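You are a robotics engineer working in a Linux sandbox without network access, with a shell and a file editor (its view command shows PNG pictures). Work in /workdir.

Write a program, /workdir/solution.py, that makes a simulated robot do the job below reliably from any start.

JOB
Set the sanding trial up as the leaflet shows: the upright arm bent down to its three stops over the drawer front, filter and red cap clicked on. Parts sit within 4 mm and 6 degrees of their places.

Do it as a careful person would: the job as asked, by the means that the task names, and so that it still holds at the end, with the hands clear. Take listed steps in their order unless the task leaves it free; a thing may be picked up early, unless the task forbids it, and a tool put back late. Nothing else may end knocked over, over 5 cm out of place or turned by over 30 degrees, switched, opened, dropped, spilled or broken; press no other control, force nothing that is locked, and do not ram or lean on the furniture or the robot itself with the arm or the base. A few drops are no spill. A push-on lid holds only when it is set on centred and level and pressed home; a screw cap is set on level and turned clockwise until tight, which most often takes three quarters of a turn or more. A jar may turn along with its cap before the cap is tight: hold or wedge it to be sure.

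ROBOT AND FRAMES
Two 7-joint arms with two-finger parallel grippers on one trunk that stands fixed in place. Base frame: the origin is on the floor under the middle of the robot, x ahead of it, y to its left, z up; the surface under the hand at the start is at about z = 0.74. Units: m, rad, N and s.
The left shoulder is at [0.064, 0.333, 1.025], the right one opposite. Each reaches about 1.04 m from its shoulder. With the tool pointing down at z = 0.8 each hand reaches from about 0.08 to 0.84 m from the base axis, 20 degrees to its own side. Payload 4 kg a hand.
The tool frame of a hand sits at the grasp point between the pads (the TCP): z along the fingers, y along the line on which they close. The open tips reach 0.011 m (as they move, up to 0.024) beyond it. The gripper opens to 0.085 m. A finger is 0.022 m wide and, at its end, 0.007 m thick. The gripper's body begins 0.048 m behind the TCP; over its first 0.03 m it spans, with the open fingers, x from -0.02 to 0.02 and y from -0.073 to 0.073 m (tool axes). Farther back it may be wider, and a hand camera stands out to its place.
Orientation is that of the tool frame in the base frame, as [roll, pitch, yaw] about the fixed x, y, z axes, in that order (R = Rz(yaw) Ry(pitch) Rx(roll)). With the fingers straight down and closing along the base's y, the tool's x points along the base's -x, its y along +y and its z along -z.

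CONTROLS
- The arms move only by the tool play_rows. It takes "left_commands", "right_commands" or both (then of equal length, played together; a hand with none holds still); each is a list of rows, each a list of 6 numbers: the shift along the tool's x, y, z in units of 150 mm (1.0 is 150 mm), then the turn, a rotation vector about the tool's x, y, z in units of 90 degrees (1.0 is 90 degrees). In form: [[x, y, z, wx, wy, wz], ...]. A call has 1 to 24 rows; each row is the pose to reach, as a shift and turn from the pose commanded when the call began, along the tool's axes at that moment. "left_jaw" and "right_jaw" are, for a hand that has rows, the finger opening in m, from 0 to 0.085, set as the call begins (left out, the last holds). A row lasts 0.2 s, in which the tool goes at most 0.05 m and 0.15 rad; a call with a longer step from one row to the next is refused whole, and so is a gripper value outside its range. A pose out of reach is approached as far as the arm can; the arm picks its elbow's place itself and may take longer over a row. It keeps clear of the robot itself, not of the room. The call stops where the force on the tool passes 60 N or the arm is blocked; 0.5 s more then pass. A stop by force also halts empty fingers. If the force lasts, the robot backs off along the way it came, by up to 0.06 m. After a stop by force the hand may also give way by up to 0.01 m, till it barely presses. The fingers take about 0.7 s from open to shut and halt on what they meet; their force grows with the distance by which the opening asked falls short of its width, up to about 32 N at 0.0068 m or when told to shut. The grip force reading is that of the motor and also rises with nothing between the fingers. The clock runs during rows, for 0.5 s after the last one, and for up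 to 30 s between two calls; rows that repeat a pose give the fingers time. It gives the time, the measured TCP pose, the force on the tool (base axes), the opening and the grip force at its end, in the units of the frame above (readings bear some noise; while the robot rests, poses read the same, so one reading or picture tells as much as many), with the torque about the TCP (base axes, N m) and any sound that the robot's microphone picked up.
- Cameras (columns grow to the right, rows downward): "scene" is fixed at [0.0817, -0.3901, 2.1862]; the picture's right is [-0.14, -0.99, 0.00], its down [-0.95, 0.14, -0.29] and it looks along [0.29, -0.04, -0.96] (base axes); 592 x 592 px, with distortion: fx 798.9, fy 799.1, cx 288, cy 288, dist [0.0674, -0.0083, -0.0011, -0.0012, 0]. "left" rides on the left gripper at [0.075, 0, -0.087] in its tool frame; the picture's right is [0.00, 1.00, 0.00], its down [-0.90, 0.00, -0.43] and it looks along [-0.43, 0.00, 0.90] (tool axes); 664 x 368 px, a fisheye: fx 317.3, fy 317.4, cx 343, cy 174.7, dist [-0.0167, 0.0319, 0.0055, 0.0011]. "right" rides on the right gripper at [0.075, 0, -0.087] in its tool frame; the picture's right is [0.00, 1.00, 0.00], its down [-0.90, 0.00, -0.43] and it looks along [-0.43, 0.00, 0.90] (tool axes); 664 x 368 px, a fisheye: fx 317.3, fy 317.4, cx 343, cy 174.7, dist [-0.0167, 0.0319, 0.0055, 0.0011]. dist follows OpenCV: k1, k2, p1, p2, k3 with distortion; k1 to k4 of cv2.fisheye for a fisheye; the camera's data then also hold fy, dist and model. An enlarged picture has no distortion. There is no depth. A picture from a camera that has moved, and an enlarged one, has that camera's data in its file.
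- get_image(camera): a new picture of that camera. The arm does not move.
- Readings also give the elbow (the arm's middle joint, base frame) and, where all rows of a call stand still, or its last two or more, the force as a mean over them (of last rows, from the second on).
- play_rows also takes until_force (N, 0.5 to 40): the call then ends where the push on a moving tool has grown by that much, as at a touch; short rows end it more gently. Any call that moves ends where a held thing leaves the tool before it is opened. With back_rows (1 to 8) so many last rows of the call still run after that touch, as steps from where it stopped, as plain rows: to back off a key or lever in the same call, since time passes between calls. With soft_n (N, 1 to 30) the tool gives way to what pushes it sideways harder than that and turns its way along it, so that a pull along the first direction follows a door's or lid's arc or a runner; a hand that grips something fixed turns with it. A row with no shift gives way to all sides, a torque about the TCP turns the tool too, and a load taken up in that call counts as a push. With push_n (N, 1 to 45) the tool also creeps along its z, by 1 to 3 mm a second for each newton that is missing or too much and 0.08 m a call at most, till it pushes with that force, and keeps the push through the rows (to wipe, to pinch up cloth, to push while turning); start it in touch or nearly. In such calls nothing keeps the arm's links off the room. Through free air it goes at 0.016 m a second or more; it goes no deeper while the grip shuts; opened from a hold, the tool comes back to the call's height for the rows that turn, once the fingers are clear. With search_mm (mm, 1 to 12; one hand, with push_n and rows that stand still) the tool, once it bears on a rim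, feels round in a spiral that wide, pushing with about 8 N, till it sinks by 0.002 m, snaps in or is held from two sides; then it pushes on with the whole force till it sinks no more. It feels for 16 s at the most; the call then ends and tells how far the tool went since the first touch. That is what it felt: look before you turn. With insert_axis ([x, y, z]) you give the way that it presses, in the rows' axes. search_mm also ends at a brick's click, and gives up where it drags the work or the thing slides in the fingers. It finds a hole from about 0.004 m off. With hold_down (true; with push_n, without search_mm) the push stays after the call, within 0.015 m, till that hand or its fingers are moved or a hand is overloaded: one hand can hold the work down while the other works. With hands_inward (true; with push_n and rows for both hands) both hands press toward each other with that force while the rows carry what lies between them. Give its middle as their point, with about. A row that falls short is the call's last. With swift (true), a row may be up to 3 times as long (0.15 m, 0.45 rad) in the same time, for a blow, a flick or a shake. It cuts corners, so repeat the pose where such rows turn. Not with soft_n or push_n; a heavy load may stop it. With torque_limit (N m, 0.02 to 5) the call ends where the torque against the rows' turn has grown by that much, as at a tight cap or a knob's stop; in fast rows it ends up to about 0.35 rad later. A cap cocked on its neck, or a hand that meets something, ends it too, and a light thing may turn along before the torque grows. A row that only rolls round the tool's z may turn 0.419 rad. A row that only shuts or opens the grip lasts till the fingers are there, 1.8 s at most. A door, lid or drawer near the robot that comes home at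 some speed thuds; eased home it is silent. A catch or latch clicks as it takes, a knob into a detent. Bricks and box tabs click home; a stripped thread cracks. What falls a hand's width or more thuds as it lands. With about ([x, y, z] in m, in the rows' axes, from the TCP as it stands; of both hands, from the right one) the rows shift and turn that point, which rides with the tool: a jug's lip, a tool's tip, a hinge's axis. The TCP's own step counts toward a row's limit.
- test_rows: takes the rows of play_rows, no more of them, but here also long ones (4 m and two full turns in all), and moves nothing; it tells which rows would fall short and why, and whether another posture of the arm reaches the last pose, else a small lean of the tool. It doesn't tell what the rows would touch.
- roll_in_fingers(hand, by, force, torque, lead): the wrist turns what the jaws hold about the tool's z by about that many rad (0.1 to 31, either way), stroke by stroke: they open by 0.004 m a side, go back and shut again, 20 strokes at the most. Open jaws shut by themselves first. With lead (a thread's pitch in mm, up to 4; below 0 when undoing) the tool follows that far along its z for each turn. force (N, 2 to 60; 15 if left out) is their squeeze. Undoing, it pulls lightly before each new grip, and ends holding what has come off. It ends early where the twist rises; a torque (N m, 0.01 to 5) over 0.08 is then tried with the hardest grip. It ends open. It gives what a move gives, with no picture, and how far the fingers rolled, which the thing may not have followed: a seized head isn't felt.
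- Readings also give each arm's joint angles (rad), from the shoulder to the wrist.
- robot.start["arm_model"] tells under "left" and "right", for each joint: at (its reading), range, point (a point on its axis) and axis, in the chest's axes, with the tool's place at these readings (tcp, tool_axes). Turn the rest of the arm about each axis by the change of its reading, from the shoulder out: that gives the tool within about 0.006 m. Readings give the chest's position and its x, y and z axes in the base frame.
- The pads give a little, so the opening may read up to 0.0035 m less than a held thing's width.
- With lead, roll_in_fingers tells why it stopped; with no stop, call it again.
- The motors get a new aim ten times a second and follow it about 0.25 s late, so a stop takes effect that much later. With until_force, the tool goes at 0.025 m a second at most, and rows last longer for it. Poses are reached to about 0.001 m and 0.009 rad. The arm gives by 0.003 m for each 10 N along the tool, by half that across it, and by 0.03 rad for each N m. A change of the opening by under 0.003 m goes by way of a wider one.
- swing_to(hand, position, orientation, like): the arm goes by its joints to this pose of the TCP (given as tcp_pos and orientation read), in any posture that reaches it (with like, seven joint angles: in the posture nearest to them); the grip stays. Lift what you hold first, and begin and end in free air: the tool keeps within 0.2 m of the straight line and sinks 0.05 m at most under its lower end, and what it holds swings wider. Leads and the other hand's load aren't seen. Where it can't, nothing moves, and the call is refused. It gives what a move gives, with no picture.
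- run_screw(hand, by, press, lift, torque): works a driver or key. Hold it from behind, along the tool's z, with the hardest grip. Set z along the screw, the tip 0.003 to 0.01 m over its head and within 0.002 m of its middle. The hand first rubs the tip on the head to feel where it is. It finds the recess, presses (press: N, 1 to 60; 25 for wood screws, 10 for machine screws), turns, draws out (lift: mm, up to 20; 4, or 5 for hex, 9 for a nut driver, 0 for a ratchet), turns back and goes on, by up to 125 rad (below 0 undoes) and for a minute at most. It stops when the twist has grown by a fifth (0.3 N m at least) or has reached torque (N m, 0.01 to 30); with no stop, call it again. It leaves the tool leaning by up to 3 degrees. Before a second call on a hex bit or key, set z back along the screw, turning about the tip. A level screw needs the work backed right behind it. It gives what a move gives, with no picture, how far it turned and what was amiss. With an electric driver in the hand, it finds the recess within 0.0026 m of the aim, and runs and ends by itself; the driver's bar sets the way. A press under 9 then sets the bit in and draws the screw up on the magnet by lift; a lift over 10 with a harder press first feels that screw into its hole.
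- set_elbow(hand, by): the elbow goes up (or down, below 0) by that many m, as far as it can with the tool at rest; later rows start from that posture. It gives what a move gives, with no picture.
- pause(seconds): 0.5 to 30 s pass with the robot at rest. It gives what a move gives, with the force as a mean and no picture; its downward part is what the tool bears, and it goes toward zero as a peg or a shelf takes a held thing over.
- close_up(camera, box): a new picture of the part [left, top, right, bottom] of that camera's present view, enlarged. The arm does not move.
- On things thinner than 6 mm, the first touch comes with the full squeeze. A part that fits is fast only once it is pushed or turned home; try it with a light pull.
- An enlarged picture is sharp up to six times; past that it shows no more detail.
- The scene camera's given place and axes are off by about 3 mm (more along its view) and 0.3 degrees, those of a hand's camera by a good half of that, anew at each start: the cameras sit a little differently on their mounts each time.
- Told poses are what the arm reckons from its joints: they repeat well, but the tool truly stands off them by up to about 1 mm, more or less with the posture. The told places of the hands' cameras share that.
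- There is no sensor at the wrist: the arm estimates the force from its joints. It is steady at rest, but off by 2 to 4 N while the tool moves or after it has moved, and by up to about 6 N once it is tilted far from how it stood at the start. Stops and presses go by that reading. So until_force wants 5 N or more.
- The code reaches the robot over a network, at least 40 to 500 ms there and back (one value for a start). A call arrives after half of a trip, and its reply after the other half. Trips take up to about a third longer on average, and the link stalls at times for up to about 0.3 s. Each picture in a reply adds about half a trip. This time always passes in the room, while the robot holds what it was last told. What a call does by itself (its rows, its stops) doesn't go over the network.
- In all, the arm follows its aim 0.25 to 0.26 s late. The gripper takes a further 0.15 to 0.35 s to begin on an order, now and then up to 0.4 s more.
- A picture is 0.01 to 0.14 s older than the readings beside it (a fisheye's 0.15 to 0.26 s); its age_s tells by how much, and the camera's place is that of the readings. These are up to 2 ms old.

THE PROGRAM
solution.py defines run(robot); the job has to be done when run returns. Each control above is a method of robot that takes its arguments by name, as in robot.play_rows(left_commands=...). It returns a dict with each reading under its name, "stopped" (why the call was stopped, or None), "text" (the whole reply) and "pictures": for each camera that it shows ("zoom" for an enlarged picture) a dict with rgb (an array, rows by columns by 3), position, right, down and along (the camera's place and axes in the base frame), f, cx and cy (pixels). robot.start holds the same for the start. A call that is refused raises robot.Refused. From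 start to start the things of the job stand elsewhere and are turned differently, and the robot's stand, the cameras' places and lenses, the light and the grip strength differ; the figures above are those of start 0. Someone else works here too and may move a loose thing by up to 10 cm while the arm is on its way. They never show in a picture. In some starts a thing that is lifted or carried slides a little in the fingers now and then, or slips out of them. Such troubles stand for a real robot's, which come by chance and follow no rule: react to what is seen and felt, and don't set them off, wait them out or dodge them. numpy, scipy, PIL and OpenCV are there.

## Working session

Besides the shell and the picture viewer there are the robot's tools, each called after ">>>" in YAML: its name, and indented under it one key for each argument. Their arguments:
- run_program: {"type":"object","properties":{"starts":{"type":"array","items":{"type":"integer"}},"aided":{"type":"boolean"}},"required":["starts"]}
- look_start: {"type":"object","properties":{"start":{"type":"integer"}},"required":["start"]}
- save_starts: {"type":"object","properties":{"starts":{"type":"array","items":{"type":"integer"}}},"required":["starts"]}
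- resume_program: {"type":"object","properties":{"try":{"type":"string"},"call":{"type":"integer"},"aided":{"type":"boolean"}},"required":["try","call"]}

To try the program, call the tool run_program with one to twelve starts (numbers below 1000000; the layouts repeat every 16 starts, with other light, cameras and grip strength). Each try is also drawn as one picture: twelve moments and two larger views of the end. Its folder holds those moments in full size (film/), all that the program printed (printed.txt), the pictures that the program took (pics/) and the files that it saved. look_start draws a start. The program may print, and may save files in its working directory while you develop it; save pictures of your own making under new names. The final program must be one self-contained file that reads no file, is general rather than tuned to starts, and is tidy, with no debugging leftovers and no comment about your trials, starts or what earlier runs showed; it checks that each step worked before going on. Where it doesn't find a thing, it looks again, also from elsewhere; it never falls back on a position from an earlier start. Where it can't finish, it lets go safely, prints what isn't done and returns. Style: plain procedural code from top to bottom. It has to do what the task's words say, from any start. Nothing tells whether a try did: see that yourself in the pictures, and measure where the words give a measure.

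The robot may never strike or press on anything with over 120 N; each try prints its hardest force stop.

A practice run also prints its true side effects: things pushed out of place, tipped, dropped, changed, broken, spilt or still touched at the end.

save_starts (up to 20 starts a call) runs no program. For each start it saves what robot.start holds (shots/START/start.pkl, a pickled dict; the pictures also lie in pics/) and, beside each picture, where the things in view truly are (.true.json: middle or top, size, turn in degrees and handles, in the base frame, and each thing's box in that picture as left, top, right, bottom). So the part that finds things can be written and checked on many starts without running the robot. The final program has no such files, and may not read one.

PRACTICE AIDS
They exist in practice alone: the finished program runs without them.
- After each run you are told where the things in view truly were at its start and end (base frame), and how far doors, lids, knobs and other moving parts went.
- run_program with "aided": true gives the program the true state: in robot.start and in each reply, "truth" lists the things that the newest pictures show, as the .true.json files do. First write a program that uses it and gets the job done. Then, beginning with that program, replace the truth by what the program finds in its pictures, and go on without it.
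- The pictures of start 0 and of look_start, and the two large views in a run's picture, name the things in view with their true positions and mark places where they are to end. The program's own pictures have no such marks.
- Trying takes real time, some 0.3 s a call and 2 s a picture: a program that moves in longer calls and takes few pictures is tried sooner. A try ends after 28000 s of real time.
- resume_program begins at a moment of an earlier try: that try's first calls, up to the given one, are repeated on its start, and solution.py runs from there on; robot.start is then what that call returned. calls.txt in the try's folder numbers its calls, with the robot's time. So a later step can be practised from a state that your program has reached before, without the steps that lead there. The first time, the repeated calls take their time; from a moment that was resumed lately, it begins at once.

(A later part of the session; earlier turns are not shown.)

>>> run_program:
  starts: [52,53,54,55,56,57,58,59,60,61,62,63]
  aided: true

```text
start 52: the program ran to its end; ended at 1216 s after 613 calls; force stops 0; side effects: none; picture: runs/024_start52/film.png
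truly, at the start (base frame, m): bench dog middle [0.377, -0.009, 0.754], turned -33.0 degrees; bench dog middle [0.463, -0.204, 0.754], turned 165.0 degrees; bench dog middle [0.506, -0.222, 0.754], turned 39.0 degrees; bench dog middle [0.569, -0.186, 0.766], turned 28.0 degrees; back fence middle [0.469, 0.434, 0.754], turned -17.0 degrees; primed drawer front middle [0.559, 0.295, 0.761], turned -4.0 degrees; ring weight middle [0.378, -0.238, 0.746], turned 167.0 degrees; ring weight middle [0.744, -0.116, 0.746], turned -154.0 degrees; keeper cap middle [0.651, -0.178, 0.761], turned 25.0 degrees; dust filter middle [0.628, -0.117, 0.777], turned -90.0 degrees; forearm link middle [0.589, -0.052, 1.015], turned to -0.0 degrees (shut 0.0, open 90.0); sander head middle [0.501, -0.054, 1.117], turned to -0.0 degrees (shut 0.0, open 70.0); upper arm link middle [0.551, -0.052, 0.874], turned to -0.0 degrees (shut 0.0, open 20.0); trial bed middle [0.53, 0.07, 0.788], turned -90.0 degrees; trial arm kit board middle [0.53, 0.095, 0.753], turned -90.0 degrees; leaflet middle [0.782, 0.141, 0.873], turned -90.0 degrees
truly, at the end (base frame, m): bench dog middle [0.5, 0.032, 0.77], turned -16.0 degrees; bench dog middle [0.462, 0.066, 0.77], turned -13.0 degrees; bench dog middle [0.5, 0.199, 0.77], turned 129.0 degrees; bench dog middle [0.462, 0.165, 0.77], turned 155.0 degrees; back fence middle [0.538, 0.115, 0.77], turned -90.0 degrees; primed drawer front middle [0.501, 0.116, 0.779], turned -90.0 degrees; ring weight middle [0.501, 0.115, 0.925], turned -158.0 degrees; ring weight middle [0.5, 0.116, 0.937], turned -109.0 degrees; keeper cap middle [0.5, 0.116, 0.953], turned 12.0 degrees; dust filter middle [0.5, 0.17, 0.861], turned -88.0 degrees
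truly, parts that move: forearm link turns from 0 (shut) to 90 (open) degrees: -0 at the start, -0 to 90 on the way, 90 at the end; sander head turns from 0 (shut) to 70 (open) degrees: -0 at the start, -0 to 70 on the way, 70 at the end; upper arm link turns from 0 (shut) to 20 (open) degrees: -0 at the start, -0 to 20 on the way, 20 at the end

start 53: the program ran to its end; ended at 1773 s after 879 calls; force stops 0; side effects: none; picture: runs/024_start53/film.png
truly, at the start (base frame, m): bench dog middle [0.342, -0.284, 0.754], turned 167.0 degrees; bench dog middle [0.404, -0.198, 0.766], turned 45.0 degrees; bench dog middle [0.586, -0.214, 0.754], turned 105.0 degrees; bench dog middle [0.254, -0.257, 0.754], turned -78.0 degrees; back fence middle [0.418, 0.415, 0.748], turned 178.0 degrees; primed drawer front middle [0.38, 0.235, 0.761], turned 0.0 degrees; ring weight middle [0.582, -0.143, 0.746], turned 33.0 degrees; ring weight middle [0.418, -0.322, 0.746], turned 147.0 degrees; keeper cap middle [0.49, -0.235, 0.761], turned 56.0 degrees; dust filter middle [0.478, -0.167, 0.777], turned -90.0 degrees; forearm link middle [0.439, -0.102, 1.015], turned to -0.0 degrees (shut 0.0, open 90.0); sander head middle [0.351, -0.104, 1.117], turned to -0.0 degrees (shut 0.0, open 70.0); upper arm link middle [0.401, -0.102, 0.874], turned to -0.0 degrees (shut 0.0, open 20.0); leaflet middle [0.648, 0.138, 0.873], turned -83.0 degrees; trial bed middle [0.38, 0.02, 0.788], turned -90.0 degrees; trial arm kit board middle [0.38, 0.045, 0.753], turned -90.0 degrees
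truly, at the end (base frame, m): bench dog middle [0.35, 0.149, 0.77], turned -82.0 degrees; bench dog middle [0.35, -0.018, 0.77], turned 175.0 degrees; bench dog middle [0.312, 0.015, 0.77], turned 87.0 degrees; bench dog middle [0.313, 0.115, 0.77], turned -54.0 degrees; back fence middle [0.388, 0.065, 0.77], turned -90.0 degrees; primed drawer front middle [0.35, 0.066, 0.779], turned 90.0 degrees; ring weight middle [0.35, 0.066, 0.937], turned 42.0 degrees; ring weight middle [0.35, 0.066, 0.925], turned -170.0 degrees; keeper cap middle [0.35, 0.065, 0.952], turned 102.0 degrees; dust filter middle [0.35, 0.119, 0.861], turned 161.0 degrees
truly, parts that move: forearm link turns from 0 (shut) to 90 (open) degrees: -0 at the start, -0 to 90 on the way, 90 at the end; sander head turns from 0 (shut) to 70 (open) degrees: -0 at the start, -0 to 70 on the way, 70 at the end; upper arm link turns from 0 (shut) to 20 (open) degrees: -0 at the start, -0 to 20 on the way, 20 at the end

start 54: the program ran to its end; ended at 1149 s after 617 calls; force stops 0; side effects: none; picture: runs/024_start54/film.png
truly, at the start (base frame, m): bench dog middle [0.365, -0.555, 0.766], turned -63.0 degrees; bench dog middle [0.475, -0.413, 0.754], turned -132.0 degrees; bench dog middle [0.336, -0.728, 0.754], turned 14.0 degrees; bench dog middle [0.372, -0.807, 0.754], turned -155.0 degrees; back fence middle [0.826, -0.3, 0.754], turned -18.0 degrees; primed drawer front middle [0.763, -0.405, 0.761], turned -40.0 degrees; ring weight middle [0.296, -0.563, 0.746], turned -157.0 degrees; ring weight middle [0.297, -0.786, 0.746], turned 33.0 degrees; keeper cap middle [0.474, -0.781, 0.761], turned -135.0 degrees; dust filter middle [0.503, -0.739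, 0.777], turned -135.0 degrees; sander head middle [0.457, -0.605, 1.117], turned to -0.0 degrees (shut 0.0, open 70.0); forearm link middle [0.521, -0.665, 1.015], turned to -0.0 degrees (shut 0.0, open 90.0); upper arm link middle [0.494, -0.639, 0.874], turned to -0.0 degrees (shut 0.0, open 20.0); door rail middle [0.415, -0.95, 0.749], turned -45.0 degrees; door rail middle [0.469, -0.896, 0.749], turned -45.0 degrees; plain stile middle [0.389, -1.032, 0.749], turned -45.0 degrees
truly, at the end (base frame, m): bench dog middle [0.635, -0.425, 0.77], turned -79.0 degrees; bench dog middle [0.517, -0.544, 0.77], turned -96.0 degrees; bench dog middle [0.514, -0.493, 0.77], turned 122.0 degrees; bench dog middle [0.585, -0.422, 0.77], turned -56.0 degrees; back fence middle [0.603, -0.511, 0.77], turned -135.0 degrees; primed drawer front middle [0.576, -0.484, 0.779], turned -135.0 degrees; ring weight middle [0.577, -0.484, 0.925], turned -144.0 degrees; ring weight middle [0.577, -0.484, 0.937], turned 33.0 degrees; keeper cap middle [0.577, -0.484, 0.953], turned -79.0 degrees; dust filter middle [0.615, -0.446, 0.861], turned -107.0 degrees
truly, parts that move: sander head turns from 0 (shut) to 70 (open) degrees: -0 at the start, -0 to 70 on the way, 70 at the end; forearm link turns from 0 (shut) to 90 (open) degrees: -0 at the start, -0 to 90 on the way, 90 at the end; upper arm link turns from 0 (shut) to 20 (open) degrees: -0 at the start, -0 to 20 on the way, 20 at the end

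start 55: the program ran to its end; ended at 941 s after 513 calls; force stops 0; side effects: none; picture: runs/024_start55/film.png
truly, at the start (base frame, m): bench dog middle [0.478, -0.683, 0.754], turned -33.0 degrees; bench dog middle [0.35, -0.402, 0.754], turned -96.0 degrees; bench dog middle [0.221, -0.664, 0.754], turned 57.0 degrees; bench dog middle [0.489, -0.76, 0.754], turned 161.0 degrees; back fence middle [0.776, -0.231, 0.754], turned -25.0 degrees; primed drawer front middle [0.647, -0.315, 0.761], turned -45.0 degrees; ring weight middle [0.235, -0.516, 0.746], turned 69.0 degrees; ring weight middle [0.297, -0.429, 0.746], turned 21.0 degrees; keeper cap middle [0.404, -0.711, 0.761], turned -135.0 degrees; dust filter middle [0.432, -0.668, 0.777], turned -135.0 degrees; forearm link middle [0.45, -0.594, 1.015], turned to -0.0 degrees (shut 0.0, open 90.0); sander head middle [0.386, -0.534, 1.117], turned to -0.0 degrees (shut 0.0, open 70.0); door rail middle [0.344, -0.879, 0.749], turned -45.0 degrees; upper arm link middle [0.423, -0.568, 0.874], turned to -0.0 degrees (shut 0.0, open 20.0); door rail middle [0.398, -0.825, 0.749], turned -45.0 degrees; plain stile middle [0.319, -0.961, 0.749], turned -45.0 degrees
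truly, at the end (base frame, m): bench dog middle [0.444, -0.422, 0.77], turned 78.0 degrees; bench dog middle [0.447, -0.473, 0.77], turned -112.0 degrees; bench dog middle [0.515, -0.351, 0.77], turned 152.0 degrees; bench dog middle [0.565, -0.354, 0.77], turned -155.0 degrees; back fence middle [0.532, -0.44, 0.77], turned -135.0 degrees; primed drawer front middle [0.506, -0.413, 0.779], turned -135.0 degrees; ring weight middle [0.505, -0.414, 0.925], turned 52.0 degrees; ring weight middle [0.507, -0.413, 0.937], turned 45.0 degrees; keeper cap middle [0.506, -0.413, 0.953], turned -98.0 degrees; dust filter middle [0.544, -0.375, 0.861], turned -150.0 degrees; upper arm link middle [0.441, -0.55, 0.87], turned to 20.0 degrees (shut 0.0, open 20.0)
truly, parts that move: forearm link turns from 0 (shut) to 90 (open) degrees: -0 at the start, -0 to 90 on the way, 90 at the end; sander head turns from 0 (shut) to 70 (open) degrees: -0 at the start, -0 to 70 on the way, 70 at the end; upper arm link turns from 0 (shut) to 20 (open) degrees: -0 at the start, -0 to 20 on the way, 20 at the end

start 56: the program ran to its end; ended at 880 s after 418 calls; force stops 0; side effects: trial dog0 on the floor; picture: runs/024_start56/film.png
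truly, at the start (base frame, m): bench dog middle [0.315, -0.122, 0.754], turned 46.0 degrees; bench dog middle [0.34, -0.297, 0.754], turned 87.0 degrees; bench dog middle [0.615, 0.079, 0.754], turned -164.0 degrees; bench dog middle [0.461, -0.296, 0.754], turned 74.0 degrees; back fence middle [0.545, 0.384, 0.754], turned 13.0 degrees; primed drawer front middle [0.48, 0.235, 0.761], turned 0.0 degrees; ring weight middle [0.513, -0.306, 0.746], turned -93.0 degrees; ring weight middle [0.329, -0.249, 0.746], turned 26.0 degrees; keeper cap middle [0.58, -0.229, 0.761], turned -64.0 degrees; dust filter middle [0.578, -0.167, 0.777], turned -90.0 degrees; forearm link middle [0.539, -0.102, 1.015], turned to -0.0 degrees (shut 0.0, open 90.0); sander head middle [0.451, -0.104, 1.117], turned to -0.0 degrees (shut 0.0, open 70.0); upper arm link middle [0.501, -0.102, 0.874], turned to -0.0 degrees (shut 0.0, open 20.0); door rail middle [0.665, -0.302, 0.749], turned 0.0 degrees; trial arm kit board middle [0.48, 0.045, 0.753], turned -90.0 degrees; trial bed middle [0.48, 0.02, 0.788], turned -90.0 degrees
truly, at the end (base frame, m): bench dog middle [0.45, 0.149, 0.77], turned 137.0 degrees; bench dog middle [0.413, 0.115, 0.77], turned -178.0 degrees; bench dog middle [0.413, 0.015, 0.77], turned 89.0 degrees; back fence middle [0.488, 0.065, 0.77], turned -90.0 degrees; primed drawer front middle [0.48, 0.235, 0.761], turned 0.0 degrees; ring weight middle [0.513, -0.306, 0.746], turned -93.0 degrees; ring weight middle [0.329, -0.249, 0.746], turned 26.0 degrees; keeper cap middle [0.58, -0.229, 0.761], turned -64.0 degrees; dust filter middle [0.578, -0.167, 0.777], turned -90.0 degrees
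truly, parts that move: forearm link turns from 0 (shut) to 90 (open) degrees: -0 at the start, -0 to -0 on the way, -0 at the end; sander head turns from 0 (shut) to 70 (open) degrees: -0 at the start, -0 to -0 on the way, -0 at the end; upper arm link turns from 0 (shut) to 20 (open) degrees: -0 at the start, -0 to -0 on the way, -0 at the end

start 57: the program ran to its end; ended at 1181 s after 566 calls; force stops 0; side effects: none; picture: runs/024_start57/film.png
truly, at the start (base frame, m): bench dog middle [0.646, 0.476, 0.748], turned -89.0 degrees; bench dog middle [0.624, 0.335, 0.754], turned -32.0 degrees; bench dog middle [0.269, 0.264, 0.754], turned -48.0 degrees; bench dog middle [0.481, 0.351, 0.766], turned -108.0 degrees; back fence middle [0.328, 0.861, 0.763], turned 21.0 degrees; primed drawer front middle [0.43, 0.785, 0.761], turned 0.0 degrees; ring weight middle [0.428, 0.205, 0.746], turned -44.0 degrees; ring weight middle [0.455, 0.286, 0.746], turned 165.0 degrees; keeper cap middle [0.526, 0.326, 0.761], turned 126.0 degrees; dust filter middle [0.528, 0.383, 0.777], turned -90.0 degrees; sander head middle [0.401, 0.445, 1.117], turned to -0.0 degrees (shut 0.0, open 70.0); forearm link middle [0.489, 0.448, 1.015], turned to -0.0 degrees (shut 0.0, open 90.0); upper arm link middle [0.451, 0.448, 0.874], turned to -0.0 degrees (shut 0.0, open 20.0); trial bed middle [0.43, 0.57, 0.788], turned -90.0 degrees; door rail middle [0.615, 0.172, 0.749], turned 0.0 degrees; drilled hinge stile middle [0.655, 0.02, 0.749], turned 0.0 degrees
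truly, at the end (base frame, m): bench dog middle [0.362, 0.666, 0.77], turned 80.0 degrees; bench dog middle [0.4, 0.699, 0.77], turned 13.0 degrees; bench dog middle [0.363, 0.565, 0.77], turned 113.0 degrees; bench dog middle [0.4, 0.532, 0.77], turned 57.0 degrees; back fence middle [0.438, 0.616, 0.77], turned -90.0 degrees; primed drawer front middle [0.401, 0.616, 0.779], turned -90.0 degrees; ring weight middle [0.401, 0.615, 0.937], turned 61.0 degrees; ring weight middle [0.4, 0.616, 0.925], turned -123.0 degrees; keeper cap middle [0.4, 0.615, 0.953], turned -173.0 degrees; dust filter middle [0.4, 0.669, 0.861], turned -180.0 degrees; forearm link middle [0.489, 0.562, 0.915], turned to 90.0 degrees (shut 0.0, open 90.0); sander head middle [0.401, 0.618, 0.85], turned to 70.0 degrees (shut 0.0, open 70.0); upper arm link middle [0.451, 0.473, 0.87], turned to 20.0 degrees (shut 0.0, open 20.0)
truly, parts that move: sander head turns from 0 (shut) to 70 (open) degrees: -0 at the start, -0 to 70 on the way, 70 at the end; forearm link turns from 0 (shut) to 90 (open) degrees: -0 at the start, -0 to 90 on the way, 90 at the end; upper arm link turns from 0 (shut) to 20 (open) degrees: -0 at the start, -0 to 20 on the way, 20 at the end

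start 58: the program ran to its end; ended at 1394 s after 591 calls; force stops 0; side effects: none; picture: runs/024_start58/film.png
truly, at the start (base frame, m): bench dog middle [0.272, -0.327, 0.754], turned 68.0 degrees; bench dog middle [0.589, -0.214, 0.754], turned 56.0 degrees; bench dog middle [0.568, -0.165, 0.754], turned 175.0 degrees; bench dog middle [0.287, -0.137, 0.754], turned -41.0 degrees; back fence middle [0.332, 0.346, 0.748], turned 16.0 degrees; primed drawer front middle [0.43, 0.185, 0.761], turned 0.0 degrees; ring weight middle [0.269, -0.203, 0.746], turned -121.0 degrees; ring weight middle [0.453, -0.399, 0.746], turned 156.0 degrees; keeper cap middle [0.531, -0.31, 0.749], turned 12.0 degrees; dust filter middle [0.528, -0.217, 0.777], turned -90.0 degrees; sander head middle [0.401, -0.155, 1.117], turned to -0.0 degrees (shut 0.0, open 70.0); forearm link middle [0.489, -0.152, 1.015], turned to -0.0 degrees (shut 0.0, open 90.0); upper arm link middle [0.451, -0.152, 0.874], turned to -0.0 degrees (shut 0.0, open 20.0); trial bed middle [0.43, -0.03, 0.788], turned -90.0 degrees; trial arm kit board middle [0.43, -0.005, 0.753], turned -90.0 degrees; door rail middle [0.615, -0.352, 0.749], turned 0.0 degrees
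truly, at the end (base frame, m): bench dog middle [0.362, 0.065, 0.77], turned 110.0 degrees; bench dog middle [0.4, -0.068, 0.77], turned 86.0 degrees; bench dog middle [0.4, 0.099, 0.77], turned -80.0 degrees; bench dog middle [0.362, -0.035, 0.77], turned -26.0 degrees; back fence middle [0.438, 0.015, 0.77], turned 90.0 degrees; primed drawer front middle [0.399, 0.016, 0.779], turned -90.0 degrees; ring weight middle [0.4, 0.016, 0.937], turned 166.0 degrees; ring weight middle [0.4, 0.015, 0.925], turned -129.0 degrees; keeper cap middle [0.4, 0.015, 0.953], turned 46.0 degrees; dust filter middle [0.4, 0.069, 0.861], turned -119.0 degrees
truly, parts that move: sander head turns from 0 (shut) to 70 (open) degrees: -0 at the start, -0 to 70 on the way, 70 at the end; forearm link turns from 0 (shut) to 90 (open) degrees: -0 at the start, -0 to 90 on the way, 90 at the end; upper arm link turns from 0 (shut) to 20 (open) degrees: -0 at the start, -0 to 20 on the way, 20 at the end

start 59: the program ran to its end; ended at 1734 s after 770 calls; force stops 0; side effects: none; picture: runs/024_start59/film.png
truly, at the start (base frame, m): bench dog middle [0.592, -0.261, 0.754], turned -168.0 degrees; bench dog middle [0.453, -0.362, 0.754], turned 133.0 degrees; bench dog middle [0.425, -0.327, 0.754], turned -24.0 degrees; bench dog middle [0.296, 0.027, 0.754], turned 167.0 degrees; back fence middle [0.425, 0.311, 0.754], turned 156.0 degrees; primed drawer front middle [0.43, 0.185, 0.761], turned 0.0 degrees; ring weight middle [0.462, -0.274, 0.758], turned 104.0 degrees; ring weight middle [0.267, -0.186, 0.746], turned -164.0 degrees; keeper cap middle [0.538, -0.267, 0.761], turned -90.0 degrees; dust filter middle [0.542, -0.216, 0.777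], turned -3.0 degrees; sander head middle [0.401, -0.154, 1.117], turned to -0.0 degrees (shut 0.0, open 70.0); forearm link middle [0.489, -0.152, 1.015], turned to -0.0 degrees (shut 0.0, open 90.0); upper arm link middle [0.451, -0.152, 0.874], turned to -0.0 degrees (shut 0.0, open 20.0); door rail middle [0.615, -0.428, 0.749], turned 0.0 degrees; door rail middle [0.615, -0.352, 0.749], turned 0.0 degrees; trial bed middle [0.43, -0.03, 0.788], turned -90.0 degrees
truly, at the end (base frame, m): bench dog middle [0.4, -0.068, 0.77], turned -100.0 degrees; bench dog middle [0.363, -0.035, 0.77], turned -12.0 degrees; bench dog middle [0.362, 0.065, 0.77], turned 164.0 degrees; back fence middle [0.438, 0.015, 0.77], turned 90.0 degrees; primed drawer front middle [0.4, 0.016, 0.779], turned -90.0 degrees; ring weight middle [0.4, 0.015, 0.925], turned -136.0 degrees; ring weight middle [0.4, 0.015, 0.937], turned 122.0 degrees; keeper cap middle [0.572, 0.024, 0.749], turned -66.0 degrees; dust filter middle [0.4, 0.069, 0.861], turned -48.0 degrees
truly, parts that move: sander head turns from 0 (shut) to 70 (open) degrees: -0 at the start, -0 to 70 on the way, 70 at the end; forearm link turns from 0 (shut) to 90 (open) degrees: -0 at the start, -0 to 90 on the way, 90 at the end; upper arm link turns from 0 (shut) to 20 (open) degrees: -0 at the start, -0 to 20 on the way, 20 at the end

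start 60: the program ran to its end; ended at 520 s after 208 calls; force stops 0; side effects: trial fence on the floor; picture: runs/024_start60/film.png
truly, at the start (base frame, m): bench dog middle [0.555, -0.324, 0.754], turned 67.0 degrees; bench dog middle [0.315, -0.137, 0.754], turned 92.0 degrees; bench dog middle [0.352, -0.124, 0.766], turned 47.0 degrees; bench dog middle [0.338, -0.206, 0.751], turned 148.0 degrees; back fence middle [0.412, 0.381, 0.754], turned -156.0 degrees; primed drawer front middle [0.48, 0.235, 0.761], turned 0.0 degrees; ring weight middle [0.65, -0.184, 0.746], turned -110.0 degrees; ring weight middle [0.457, -0.309, 0.746], turned -97.0 degrees; keeper cap middle [0.588, -0.217, 0.761], turned -90.0 degrees; dust filter middle [0.578, -0.167, 0.777], turned -90.0 degrees; sander head middle [0.451, -0.104, 1.117], turned to -0.0 degrees (shut 0.0, open 70.0); forearm link middle [0.539, -0.102, 1.015], turned to -0.0 degrees (shut 0.0, open 90.0); upper arm link middle [0.501, -0.102, 0.874], turned to -0.0 degrees (shut 0.0, open 20.0); trial arm kit board middle [0.48, 0.045, 0.753], turned -90.0 degrees; trial bed middle [0.48, 0.02, 0.788], turned -90.0 degrees; leaflet middle [0.793, 0.013, 0.873], turned -92.0 degrees
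truly, at the end (base frame, m): bench dog middle [0.555, -0.324, 0.754], turned 67.0 degrees; bench dog middle [0.315, -0.137, 0.754], turned 92.0 degrees; bench dog middle [0.352, -0.124, 0.766], turned 47.0 degrees; bench dog middle [0.338, -0.206, 0.751], turned 148.0 degrees; back fence middle [0.408, 0.556, 0.014], turned 49.0 degrees; primed drawer front middle [0.48, 0.235, 0.761], turned 0.0 degrees; ring weight middle [0.65, -0.184, 0.746], turned -110.0 degrees; ring weight middle [0.457, -0.309, 0.746], turned -97.0 degrees; keeper cap middle [0.588, -0.217, 0.761], turned -90.0 degrees; dust filter middle [0.578, -0.167, 0.777], turned -90.0 degrees
truly, parts that move: sander head turns from 0 (shut) to 70 (open) degrees: -0 at the start, -0 to -0 on the way, -0 at the end; forearm link turns from 0 (shut) to 90 (open) degrees: -0 at the start, -0 to -0 on the way, -0 at the end; upper arm link turns from 0 (shut) to 20 (open) degrees: -0 at the start, -0 to -0 on the way, -0 at the end

start 61: the program ran to its end; ended at 1475 s after 751 calls; force stops 0; side effects: none; picture: runs/024_start61/film.png
truly, at the start (base frame, m): bench dog middle [0.506, -0.063, 0.766], turned -5.0 degrees; bench dog middle [0.449, -0.212, 0.766], turned 83.0 degrees; bench dog middle [0.231, -0.144, 0.754], turned -1.0 degrees; bench dog middle [0.463, -0.26, 0.748], turned -15.0 degrees; back fence middle [0.38, 0.31, 0.767], turned 0.0 degrees; primed drawer front middle [0.38, 0.235, 0.761], turned 0.0 degrees; ring weight middle [0.21, -0.023, 0.746], turned 37.0 degrees; ring weight middle [0.331, -0.284, 0.746], turned 37.0 degrees; keeper cap middle [0.482, -0.229, 0.761], turned 90.0 degrees; dust filter middle [0.478, -0.167,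 0.777], turned -90.0 degrees; forearm link middle [0.439, -0.102, 1.015], turned to -0.0 degrees (shut 0.0, open 90.0); upper arm link middle [0.401, -0.102, 0.874], turned to -0.0 degrees (shut 0.0, open 20.0); sander head middle [0.351, -0.104, 1.117], turned to -0.0 degrees (shut 0.0, open 70.0); door rail middle [0.54, -0.296, 0.749], turned 4.0 degrees; door rail middle [0.565, -0.378, 0.749], turned 0.0 degrees; trial bed middle [0.38, 0.02, 0.788], turned -90.0 degrees
truly, at the end (base frame, m): bench dog middle [0.35, -0.018, 0.77], turned -2.0 degrees; bench dog middle [0.35, 0.149, 0.77], turned 98.0 degrees; bench dog middle [0.313, 0.016, 0.77], turned 124.0 degrees; back fence middle [0.388, 0.065, 0.77], turned -90.0 degrees; primed drawer front middle [0.351, 0.065, 0.779], turned -90.0 degrees; ring weight middle [0.35, 0.065, 0.937], turned 104.0 degrees; ring weight middle [0.35, 0.065, 0.925], turned 37.0 degrees; keeper cap middle [0.35, 0.066, 0.953], turned 132.0 degrees; dust filter middle [0.35, 0.12, 0.861], turned -40.0 degrees
truly, parts that move: forearm link turns from 0 (shut) to 90 (open) degrees: -0 at the start, -0 to 90 on the way, 90 at the end; upper arm link turns from 0 (shut) to 20 (open) degrees: -0 at the start, -0 to 20 on the way, 20 at the end; sander head turns from 0 (shut) to 70 (open) degrees: -0 at the start, -0 to 70 on the way, 70 at the end

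start 62: the program ran to its end; ended at 1539 s after 729 calls; force stops 0; side effects: none; picture: runs/024_start62/film.png
truly, at the start (base frame, m): bench dog middle [0.632, -0.563, 0.752], turned 130.0 degrees; bench dog middle [0.312, -0.595, 0.754], turned -117.0 degrees; bench dog middle [0.372, -0.689, 0.754], turned -139.0 degrees; bench dog middle [0.312, -0.669, 0.754], turned 94.0 degrees; back fence middle [0.823, -0.201, 0.754], turned -76.0 degrees; primed drawer front middle [0.682, -0.279, 0.761], turned -45.0 degrees; ring weight middle [0.305, -0.432, 0.746], turned -61.0 degrees; ring weight middle [0.369, -0.617, 0.758], turned -144.0 degrees; keeper cap middle [0.439, -0.701, 0.761], turned 75.0 degrees; dust filter middle [0.467, -0.633, 0.777], turned -135.0 degrees; door rail middle [0.38, -0.844, 0.749], turned -45.0 degrees; plain stile middle [0.354, -0.926, 0.749], turned -45.0 degrees; door rail middle [0.433, -0.79, 0.749], turned -45.0 degrees; drilled hinge stile middle [0.3, -0.979, 0.749], turned -45.0 degrees; forearm link middle [0.485, -0.559, 1.015], turned to -0.0 degrees (shut 0.0, open 90.0); sander head middle [0.422, -0.499, 1.117], turned to -0.0 degrees (shut 0.0, open 70.0)
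truly, at the end (base frame, m): bench dog middle [0.55, -0.317, 0.77], turned -169.0 degrees; bench dog middle [0.482, -0.438, 0.77], turned -78.0 degrees; bench dog middle [0.479, -0.387, 0.77], turned -48.0 degrees; bench dog middle [0.6, -0.319, 0.77], turned -173.0 degrees; back fence middle [0.568, -0.405, 0.77], turned -135.0 degrees; primed drawer front middle [0.542, -0.379, 0.779], turned -135.0 degrees; ring weight middle [0.542, -0.379, 0.925], turned -77.0 degrees; ring weight middle [0.541, -0.378, 0.937], turned -74.0 degrees; keeper cap middle [0.541, -0.378, 0.953], turned 1.0 degrees; dust filter middle [0.579, -0.34, 0.861], turned 30.0 degrees
truly, parts that move: forearm link turns from 0 (shut) to 90 (open) degrees: -0 at the start, -0 to 90 on the way, 90 at the end; sander head turns from 0 (shut) to 70 (open) degrees: -0 at the start, -0 to 70 on the way, 70 at the end; upper arm link turns from 0 (shut) to 20 (open) degrees: -0 at the start, -0 to 20 on the way, 20 at the end

start 63: the program ran to its end; ended at 1623 s after 613 calls; force stops 0; side effects: none; picture: runs/024_start63/film.png
truly, at the start (base frame, m): bench dog middle [0.605, -0.257, 0.748], turned 116.0 degrees; bench dog middle [0.485, -0.293, 0.754], turned -109.0 degrees; bench dog middle [0.625, -0.153, 0.754], turned 160.0 degrees; bench dog middle [0.308, -0.038, 0.754], turned 16.0 degrees; back fence middle [0.372, 0.293, 0.76], turned 95.0 degrees; primed drawer front middle [0.48, 0.235, 0.761], turned 0.0 degrees; ring weight middle [0.711, -0.159, 0.746], turned 125.0 degrees; ring weight middle [0.407, -0.287, 0.746], turned -8.0 degrees; keeper cap middle [0.571, -0.21, 0.761], turned 56.0 degrees; dust filter middle [0.578,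 -0.167, 0.777], turned -90.0 degrees; sander head middle [0.451, -0.104, 1.117], turned to -0.0 degrees (shut 0.0, open 70.0); forearm link middle [0.539, -0.102, 1.015], turned to -0.0 degrees (shut 0.0, open 90.0); upper arm link middle [0.501, -0.102, 0.874], turned to -0.0 degrees (shut 0.0, open 20.0); trial bed middle [0.48, 0.02, 0.788], turned -90.0 degrees; trial arm kit board middle [0.48, 0.045, 0.753], turned -90.0 degrees; leaflet middle [0.777, 0.117, 0.873], turned -77.0 degrees
truly, at the end (base frame, m): bench dog middle [0.451, -0.017, 0.777], turned 20.0 degrees; bench dog middle [0.416, -0.143, 0.76], turned -83.0 degrees; bench dog middle [0.412, 0.015, 0.77], turned -94.0 degrees; bench dog middle [0.412, 0.115, 0.77], turned 16.0 degrees; back fence middle [0.488, 0.065, 0.77], turned -90.0 degrees; primed drawer front middle [0.48, 0.236, 0.761], turned 0.0 degrees; ring weight middle [0.711, -0.159, 0.746], turned 125.0 degrees; ring weight middle [0.407, -0.287, 0.746], turned -8.0 degrees; keeper cap middle [0.571, -0.21, 0.761], turned 56.0 degrees; dust filter middle [0.578, -0.167, 0.777], turned -90.0 degrees
truly, parts that move: sander head turns from 0 (shut) to 70 (open) degrees: -0 at the start, -0 to -0 on the way, -0 at the end; forearm link turns from 0 (shut) to 90 (open) degrees: -0 at the start, -0 to -0 on the way, -0 at the end; upper arm link turns from 0 (shut) to 20 (open) degrees: -0 at the start, -0 to -0 on the way, -0 at the end
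```

```bash
cd /workdir; grep -c DROP runs/024_*/log.txt | sed 's/.*start//; s/.log.txt//' | tr '\n' ' '; echo; grep -h "slipped" runs/024_*/log.txt | wc -l; for s in 56 59 60 63; do echo == $s; grep "DROP\|PRINT\|Error\|FREE\|NUDGE\|leant" runs/024_start$s/log.txt | grep -v "test drop" | cut -c8-110 | tail -22; done; grep -l leant runs/024_*/log.txt; tail -qn2 runs/024_start61/log.txt
```

```text
52:3 53:5 54:4 55:4 56:2 57:3 58:3 59:4 60:1 61:4 62:5 63:2 
46
== 56
  336] DROP fence [-0.3187  0.0705  0.842 ]
  340] PRINT Setback: the fence slipped out of the fingers
  416] PRINT Setback: there is no clear way for the arm
  423] PRINT Setback: there is no clear way for the arm
  428] PRINT Setback: there is no clear way for the arm
  432] PRINT Setback: there is no clear way for the arm
  436] PRINT Setback: there is no clear way for the arm
  440] PRINT Setback: there is no clear way for the arm
  445] PRINT Setback: there is no clear way for the arm
  449] PRINT Setback: there is no clear way for the arm
  588] DROP dog [ 0.0851 -0.0951  0.8484]
  592] PRINT Setback: the dog slipped out of the fingers
  872] PRINT Setback: a dog is nowhere to be seen
  880] PRINT Not done: dog, drawer front, bending the arm, filter, ring, cap
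== 59
  682] PRINT Setback: the drawer front slipped out of the fingers
  892] DROP ring [ 0.2683 -0.003   0.8431]
  895] PRINT Setback: the ring slipped out of the fingers
 1035] DROP cap [-0.0255 -0.0082  1.0133]
 1038] PRINT Setback: the cap slipped out of the fingers
 1081] FREE cap [-0.0548  0.1422  0.7503] [-0.42  0.9   0.04]
 1120] PRINT Setback: the cap could not be reached
 1169] FREE cap [-0.0535  0.1422  0.7486] [-0.43  0.9   0.04]
 1214] PRINT Setback: the cap could not be reached
 1260] FREE cap [-0.0539  0.1419  0.7494] [-0.44  0.9   0.03]
 1304] PRINT Setback: the cap could not be reached
 1349] FREE cap [-0.0537  0.142   0.749 ] [-0.43  0.9   0.03]
 1387] PRINT Setback: the cap could not be reached
 1434] FREE cap [-0.054   0.1418  0.7495] [-0.44  0.9   0.04]
 1475] PRINT Setback: the cap could not be reached
 1519] FREE cap [-0.0536  0.142   0.7488] [-0.43  0.9   0.03]
 1563] PRINT Setback: the cap could not be reached
 1609] FREE cap [-0.0538  0.1422  0.7496] [-0.43  0.9   0.04]
 1645] PRINT Setback: the cap could not be reached
 1691] FREE cap [-0.0534  0.1422  0.7486] [-0.43  0.9   0.03]
 1726] PRINT Setback: the cap could not be reached
 1734] PRINT Not done: cap
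== 60
  362] DROP fence [-0.3182 -0.0396  0.8507]
  366] PRINT Setback: the fence slipped out of the fingers
  513] PRINT Setback: a fence is nowhere to be seen
  519] PRINT Not done: fence, dog, drawer front, bending the arm, filter, ring, cap
== 63
  337] PRINT Setback: the fence slipped out of the fingers
  379] FREE fence [-0.1781 -0.0184  0.7602] [-1.   -0.01  0.02]
  379] NUDGE fence [-0.1781 -0.0184  0.7602] left by [  0.6 -83.    0. ] tilt 33
  541] PRINT Setback: the fence is not between the fingers
  815] PRINT Setback: a swing fell short (stopped (right hand): the held thing left the tool; the comma
  815] PRINT Setback: the dog slipped out of the fingers
  978] FREE dog [0.2735 0.1312 0.7481] [-0.43  0.9   0.01]
 1025] PRINT Setback: a swing fell short (stopped (right hand): the held thing left the tool; the comma
 1025] PRINT Setback: the dog slipped out of the fingers
 1111] DROP dog [-0.0643  0.1247  0.84  ]
 1115] PRINT Setback: the dog slipped out of the fingers
 1234] FREE dog [ 0.1639 -0.0711  0.7604] [ 0.13 -0.99  0.03]
 1279] PRINT Setback: the dog could not be reached
 1308] FREE dog [ 0.1636 -0.0711  0.7603] [ 0.13 -0.99  0.05]
 1354] PRINT Setback: the dog could not be reached
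 1406] FREE dog [ 0.1638 -0.0712  0.7604] [ 0.16 -0.98  0.06]
 1443] PRINT Setback: the dog could not be reached
 1475] FREE dog [ 0.1637 -0.0711  0.7601] [ 0.12 -0.99 -0.  ]
 1518] PRINT Setback: the dog could not be reached
 1575] FREE dog [ 0.1636 -0.0712  0.7604] [ 0.15 -0.99  0.03]
 1610] PRINT Setback: the dog could not be reached
 1622] PRINT Not done: dog, drawer front, bending the arm, filter, ring, cap
[ 2511| 1475] PRINT The sanding trial is set up.
[ 2511| 1475] END
```

```bash
cd /workdir && f=runs/024_start56/log.txt; n=$(grep -n "no clear way" $f | head -1 | cut -d: -f1); sed -n "$((n-12)),$((n+32))p" $f | grep -v "close_up\|RISK" | cut -c8-170 | head -42
```

```text
  402] #176 swing_to left [0.54  0.169 0.873] q [ 0.12  0.63 -0.68  2.03  1.47  0.85 -0.44] dq 0.02   4.1s
  405] #177 swing_to left [0.564 0.14  0.891] q [ 0.27  0.63 -0.58  1.94  1.45  0.89  0.3 ] dq 0.02   5.7s
  408] #178 swing_to left [0.522 0.118 0.894] q [ 0.48  0.6  -0.47  2.08  1.57  0.94  0.74] dq 0.01   2.7s
  410]   HOLD fence  tool [0.1 0.  0.1] rot [-0.1  0.   0.1] sup far 0.57 near 0.55 err [-1.   0.   2.3] tilt 0
  410]   BRING to [-0.0982  0.0482  0.84  ] q [ 0.49  0.6  -0.46  2.08  1.57  0.93  0.74]
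  410] #180 play_rows left n2 {} at [-0.0965  0.0425  0.8673] F [0.2, 0.4, 1.4] open 0.0161 grip 33.0   2.4s
  411] #181 play_rows left n4 {'until_force': 5} at [-0.0962  0.0433  0.8536] F [0.1, -2.3, 3.3] open 0.0161 grip 33.2   2.2s
  413]   FEEL short 2.0
  413] #182 play_rows left n1 {'left_jaw': 0.025099999999999997} at [-0.0965  0.0425  0.8517] F [-2.2, -0.6, 0.8] open 0.0248 grip 0.0   1.6s
  414] #183 play_rows left n4 {} at [-0.0906  0.0184  0.877 ] F [1.5, -0.9, -0.6] open 0.0248 grip 0.0   1.3s
  416] #184 play_rows left n2 {} at [-0.0899  0.019   0.9028] F [1.3, -1.3, -0.6] open 0.0248 grip 0.0   1.1s
  416] PRINT Setback: there is no clear way for the arm
  416] CARRY fence
  416] PICK fence [-0.1    0.055  0.84 ] left final 30>60 tip [ 5.6 -0.  10.2] w 16.0
  416] #185 play_rows left n1 {'left_jaw': 0.023} at [-0.0899  0.019   0.9024] F [0.3, 0.1, 1.5] open 0.0236 grip 0.0   5.5s
  423] PRINT Setback: there is no clear way for the arm
  423] CARRY fence
  423] PICK fence [-0.1    0.055  0.84 ] left final 30>60 tip [ 5.6 -0.  10.2] w 16.0
  423] #186 play_rows left n1 {'left_jaw': 0.023} at [-0.0899  0.019   0.9024] F [1.2, 0.5, 2.3] open 0.0236 grip 0.1   3.3s
  428] PRINT Setback: there is no clear way for the arm
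  428] CARRY fence
  428] PICK fence [-0.1    0.055  0.84 ] left final 30>60 tip [ 5.6 -0.  10.2] w 16.0
  428] #187 play_rows left n1 {'left_jaw': 0.023} at [-0.0899  0.019   0.9024] F [0.0, 0.0, 1.8] open 0.0236 grip 0.1   3.6s
  432] PRINT Setback: there is no clear way for the arm
  432] CARRY fence
  432] PICK fence [-0.1    0.055  0.84 ] left final 30>60 tip [ 5.6 -0.  10.2] w 16.0
  432] #188 play_rows left n1 {'left_jaw': 0.023} at [-0.0899  0.019   0.9024] F [0.7, 0.1, 2.1] open 0.0236 grip 0.0   3.5s
  436] PRINT Setback: there is no clear way for the arm
  436] CARRY fence
  436] PICK fence [-0.1    0.055  0.84 ] left final 30>60 tip [ 5.6 -0.  10.2] w 16.0
  436] #189 play_rows left n1 {'left_jaw': 0.023} at [-0.0898  0.019   0.9024] F [-1.3, 0.7, 1.5] open 0.0236 grip 0.0   3.5s
  440] PRINT Setback: there is no clear way for the arm
  440] CARRY fence
  440] PICK fence [-0.1    0.055  0.84 ] left final 30>60 tip [ 5.6 -0.  10.2] w 16.0
  440] #190 play_rows left n1 {'left_jaw': 0.023} at [-0.0899  0.019   0.9024] F [-2.2, -0.8, 1.4] open 0.0236 grip 0.0   3.7s
  445] PRINT Setback: there is no clear way for the arm
  445] CARRY fence
  445] PICK fence [-0.1    0.055  0.84 ] left final 30>60 tip [ 5.6 -0.  10.2] w 16.0
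  445] #191 play_rows left n1 {'left_jaw': 0.023} at [-0.0899  0.019   0.9024] F [-1.8, -1.3, 0.9] open 0.0236 grip 0.1   4.0s
  449] PRINT Setback: there is no clear way for the arm
  449] CARRY fence
  449] PICK fence [-0.1    0.055  0.84 ] left final 30>60 tip [ 5.6 -0.  10.2] w 16.0
```

```bash
cd /workdir && for s in 59 63; do f=runs/024_start$s/log.txt; echo == $s; awk '/FREE (cap|dog \[ 0.16)/{p=1} p' $f | grep "PICK\|NUDGE\|FEEL\|until_force" | sed -E 's/stopped in.*//; s/open.*//' | cut -c8-150 | head -12; done; grep "INSERT\|SEEN\|DROP\|FIT dog\|PICK dog" runs/024_start63/log.txt | cut -c8-140 | tail -32 | head -22
```

```text
== 59
 1081] PICK cap [-0.0548  0.1422  0.7503] right stage 30>2 tip [ 1.  -1.  11.4] w 21.1
 1118] #558 play_rows right n8 {'until_force': 7} at [-0.071   0.1341  0.7838] F [0.9, 0.3, 0.4] 
 1120]   FEEL short 15.0
 1132] #563 play_rows right n18 {'until_force': 15} at [-0.0966 -0.0299  0.9232] F [1.7, -0.6, -1.4] 
 1136] #564 play_rows right n19 {'until_force': 7} at [-0.1004 -0.03    0.9108] F [1.5, 0.7, -0.6] 
 1169] PICK cap [-0.0535  0.1422  0.7486] right stage 44>16 tip [-0.6 -5.  10.9] w 22.8
 1211] #590 play_rows right n7 {'until_force': 7} at [-0.0658  0.133   0.7731] F [1.1, 0.6, 0.0] 
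 1214]   FEEL short 5.4
 1225] #595 play_rows right n18 {'until_force': 15} at [-0.0963 -0.0297  0.9234] F [1.0, 0.4, -1.0] 
 1229] #596 play_rows right n19 {'until_force': 7} at [-0.0997 -0.0302  0.9106] F [1.5, -0.5, -0.2] 
 1260] PICK cap [-0.0539  0.1419  0.7494] right stage 45>2 tip [ 1.  -7.5 10.6] w 21.1
 1301] #621 play_rows right n8 {'until_force': 7} at [-0.0661  0.1371  0.7742] F [-1.7, 3.2, 4.9] 
== 63
 1234] PICK dog [ 0.1639 -0.0711  0.7604] right stage 45>2 tip [ 1. -8.  0.] w 28.0
 1276] #500 play_rows right n8 {'until_force': 7} at [ 0.1808 -0.0599  0.7898] F [-1.4, -1.0, 0.7] 
 1279]   FEEL short 10.6
 1308] PICK dog [ 0.1636 -0.0711  0.7603] right stage 45>3 tip [ 1. -8.  0.] w 28.0
 1352] #524 play_rows right n7 {'until_force': 7} at [ 0.1813 -0.0598  0.7897] F [0.8, 0.5, -0.2] 
 1354]   FEEL short 11.0
 1406] PICK dog [ 0.1638 -0.0712  0.7604] right stage 60>3 tip [ 1. -8.  0.] w 28.0
 1441] #553 play_rows right n8 {'until_force': 7} at [ 0.195  -0.0564  0.7887] F [0.5, 0.1, 2.7] 
 1443]   FEEL short 19.2
 1475] PICK dog [ 0.1637 -0.0711  0.7601] right stage 45>45 tip [-4.9 -6.4  0. ] w 28.0
 1516] #576 play_rows right n8 {'until_force': 7} at [ 0.1831 -0.0614  0.7907] F [0.4, -1.8, 2.8] 
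 1518]   FEEL short 12.9
  333] DROP fence [-0.1687  0.0012  0.8656]
  763]   INSERT fence True off [-0.4 -0.   0.3] clicked False
  767]   SEEN fence True
  769] PICK dog [0.3131 0.0054 0.761 ] right final 0>0 tip [ 0.  -0.  -0.5] w 16.0
  856] FIT dog 2 [ 0.1623 -0.0706  0.7634] -> [ 0.1639 -0.0711  0.7604] [ 0.13 -0.99  0.03] score 0.84 lead 0.35
  856] PICK dog [0.1725 0.1452 0.7606] right final 15>15 tip [-3.  -0.   2.2] w 16.0
  929]   INSERT dog True off [ 1.4 -0.7 -4.4] clicked False
  932]   SEEN dog True
  934] PICK dog [ 0.0581 -0.1717  0.7607] right final 0>0 tip [ 0.  -0.  -0.5] w 16.0
  972]   INSERT dog True off [ 0.2  0.6 -4.7] clicked False
  976]   SEEN dog True
  978] PICK dog [0.2735 0.1312 0.7481] right stage 1>1 tip [ 1.  -0.7  0.3] w 29.1
 1068] FIT dog 2 [-0.0169  0.199   0.756 ] -> [-0.023   0.1997  0.7479] [-0.97 -0.24  0.  ] score 0.96 lead 0.38
 1068] PICK dog [-0.023   0.1997  0.7479] left stage 15>0 tip [-1.  -0.   5.5] w 16.0
 1111] DROP dog [-0.0643  0.1247  0.84  ]
 1154] FIT dog 2 [-0.0709  0.1664  0.7496] -> [-0.0707  0.1665  0.7486] [-0.09 -0.99  0.07] score 1.01 lead 0.39
 1154] PICK dog [-0.0707  0.1665  0.7486] left final 26>60 tip [-1.9 -0.   6.7] w 16.0
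 1210]   INSERT dog True off [-3.3  3.5  2.3] clicked False
 1214]   SEEN dog False
 1221]   SEEN dog False
 1234]   SEEN dog True
 1234] PICK dog [ 0.1639 -0.0711  0.7604] right stage 45>2 tip [ 1. -8.  0.] w 28.0
```

```bash
cd /workdir && f=runs/024_start63/log.txt; n=$(grep -n "PICK dog \[-0.0707" $f | head -1 | cut -d: -f1); sed -n "$((n+4)),$((n+60))p" $f | grep -v "swing_to\|RISK\|ROUTE" | sed -E 's/stopped in row/STOP/; s/\(left hand.*//' | cut -c8-175 | head -38
```

```text
 1174] #462 play_rows left n4 {} at [-0.0731  0.1404  0.7997] F [-0.2, 1.0, -1.0] open 0.0229 grip 0.1   1.0s
 1175] #463 close_up left    1.6s
 1175]   GLANCE dog  tool [-0.6 -0.  -0.3] rot [ 0.  0. -0.] sup far 0.90 near 0.90 err [ 1.3 -0.8  0.7] tilt 4
 1175] #464 play_rows left n1 {} at [-0.0734  0.1412  0.8004] F [0.3, 0.6, -1.3] open 0.0229 grip 0.0   0.9s
 1177] #465 play_rows left n1 {} at [-0.0724  0.1398  0.8003] F [-0.1, 0.2, -0.7] open 0.0229 grip 0.0   0.6s
 1178] #466 play_rows left n1 {} at [-0.0731  0.1403  0.7992] F [-0.4, -0.2, -0.7] open 0.0229 grip 0.1   0.6s
 1180] #467 play_rows left n7 {'until_force': 7} at [-0.0721  0.1558  0.7685] F [0.1, -0.1, -2.3] open 0.0229 grip 0.0   1.2s
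 1182]   FEEL short 0.5
 1182] #468 play_rows left n1 {'left_jaw': 0.005000000000000001} at [-0.0721  0.1556  0.7685] F [0.1, 0.0, -2.0] open 0.016 grip 27.9   0.9s
 1183] #469 close_up left    1.8s
 1183]   HOLD dog  tool [-0.1  0.2 -0.1] rot [-0.  -0.2 -0. ] sup far 0.53 near 0.61 err [ 1.4 -0.7  0.7] tilt 4
 1183] #470 play_rows left n5 {} at [-0.0716  0.1553  0.8401] F [-0.8, -0.5, -2.3] open 0.016 grip 27.6   2.1s
 1198] #474 close_up left    1.5s
 1198]   HOLD dog  tool [ 0.2 -0.   0.1] rot [ 0.  -0.1 -0. ] sup far 0.71 near 0.77 err [ 0.2 -0.9  0.6] tilt 3
 1198]   BRING to [ 0.039 -0.03   0.775] q [ 1.29  0.95 -0.    1.62  1.09  1.26  0.58]
 1198] #475 play_rows left n2 {} at [ 0.0492 -0.0468  0.8121] F [-1.2, 1.3, 1.3] open 0.016 grip 27.4   1.2s
 1200] #476 play_rows left n4 {'until_force': 7} at [ 0.0487 -0.0469  0.8036] F [-1.1, 1.4, 0.8] open 0.016 grip 27.6 STOP 4 
 1202]   FEEL short 9.6
 1202] #477 play_rows left n10 {'push_n': 13} at [ 0.0489 -0.0455  0.8028] F [-1.1, 3.0, 12.9] open 0.016 grip 27.5   4.2s
 1205] #478 play_rows left n10 {'push_n': 9, 'search_mm': 4} at [ 0.0454 -0.0429  0.7963] F [-0.7, 0.2, 0.5] open 0.016 grip 28.2 STOP 10 
 1210]   INSERT dog True off [-3.3  3.5  2.3] clicked False
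 1210] #479 play_rows left n1 {'left_jaw': 0.025} at [ 0.0454 -0.0429  0.7964] F [-0.6, 0.7, -0.3] open 0.0248 grip 0.1   4.1s
 1212] #480 play_rows left n4 {} at [ 0.0604 -0.0694  0.8148] F [-1.0, 1.7, 0.1] open 0.0248 grip 0.1   1.6s
 1214] #481 close_up left    1.4s
 1214]   GLANCE dog NONE tool [0. 0. 0.] rot [0. 0. 0.] sup far 0.14 near 0.10 err [-7.5  0.2 -1.2] tilt 12
 1214]   SEEN dog False
 1214] #482 play_rows left n4 {} at [ 0.0636 -0.0721  0.8756] F [-0.8, 0.2, 0.2] open 0.0248 grip 0.1   1.6s
 1216] CHECK ['dog']
 1220] #484 play_rows left n1 {'left_jaw': 0.085} at [ 0.0665 -0.0767  0.8878] F [-0.9, 1.1, 0.1] open 0.0853 grip 0.0   1.3s
 1221] #485 close_up left    2.3s
 1221]   GLANCE dog  tool [-6.3  0.7 -2.6] rot [ 0.1 -0.  -0. ] sup far 0.50 near 0.13 err [ 0.8 -0.5 -2.6] tilt 12
 1221]   SEEN dog False
 1234] #490 close_up left    1.9s
 1234]   GLANCE dog  tool [-0.9  0.1 -0.2] rot [ 0.  -0.2 -0. ] sup far 0.88 near 0.88 err [ 2.3  0.4 -7.3] tilt 12
 1234]   SEEN dog True
 1234] CARRY dog
 1234] FREE dog [ 0.1639 -0.0711  0.7604] [ 0.13 -0.99  0.03]
 1234] PICK dog [ 0.1639 -0.0711  0.7604] right stage 45>2 tip [ 1. -8.  0.] w 28.0
```

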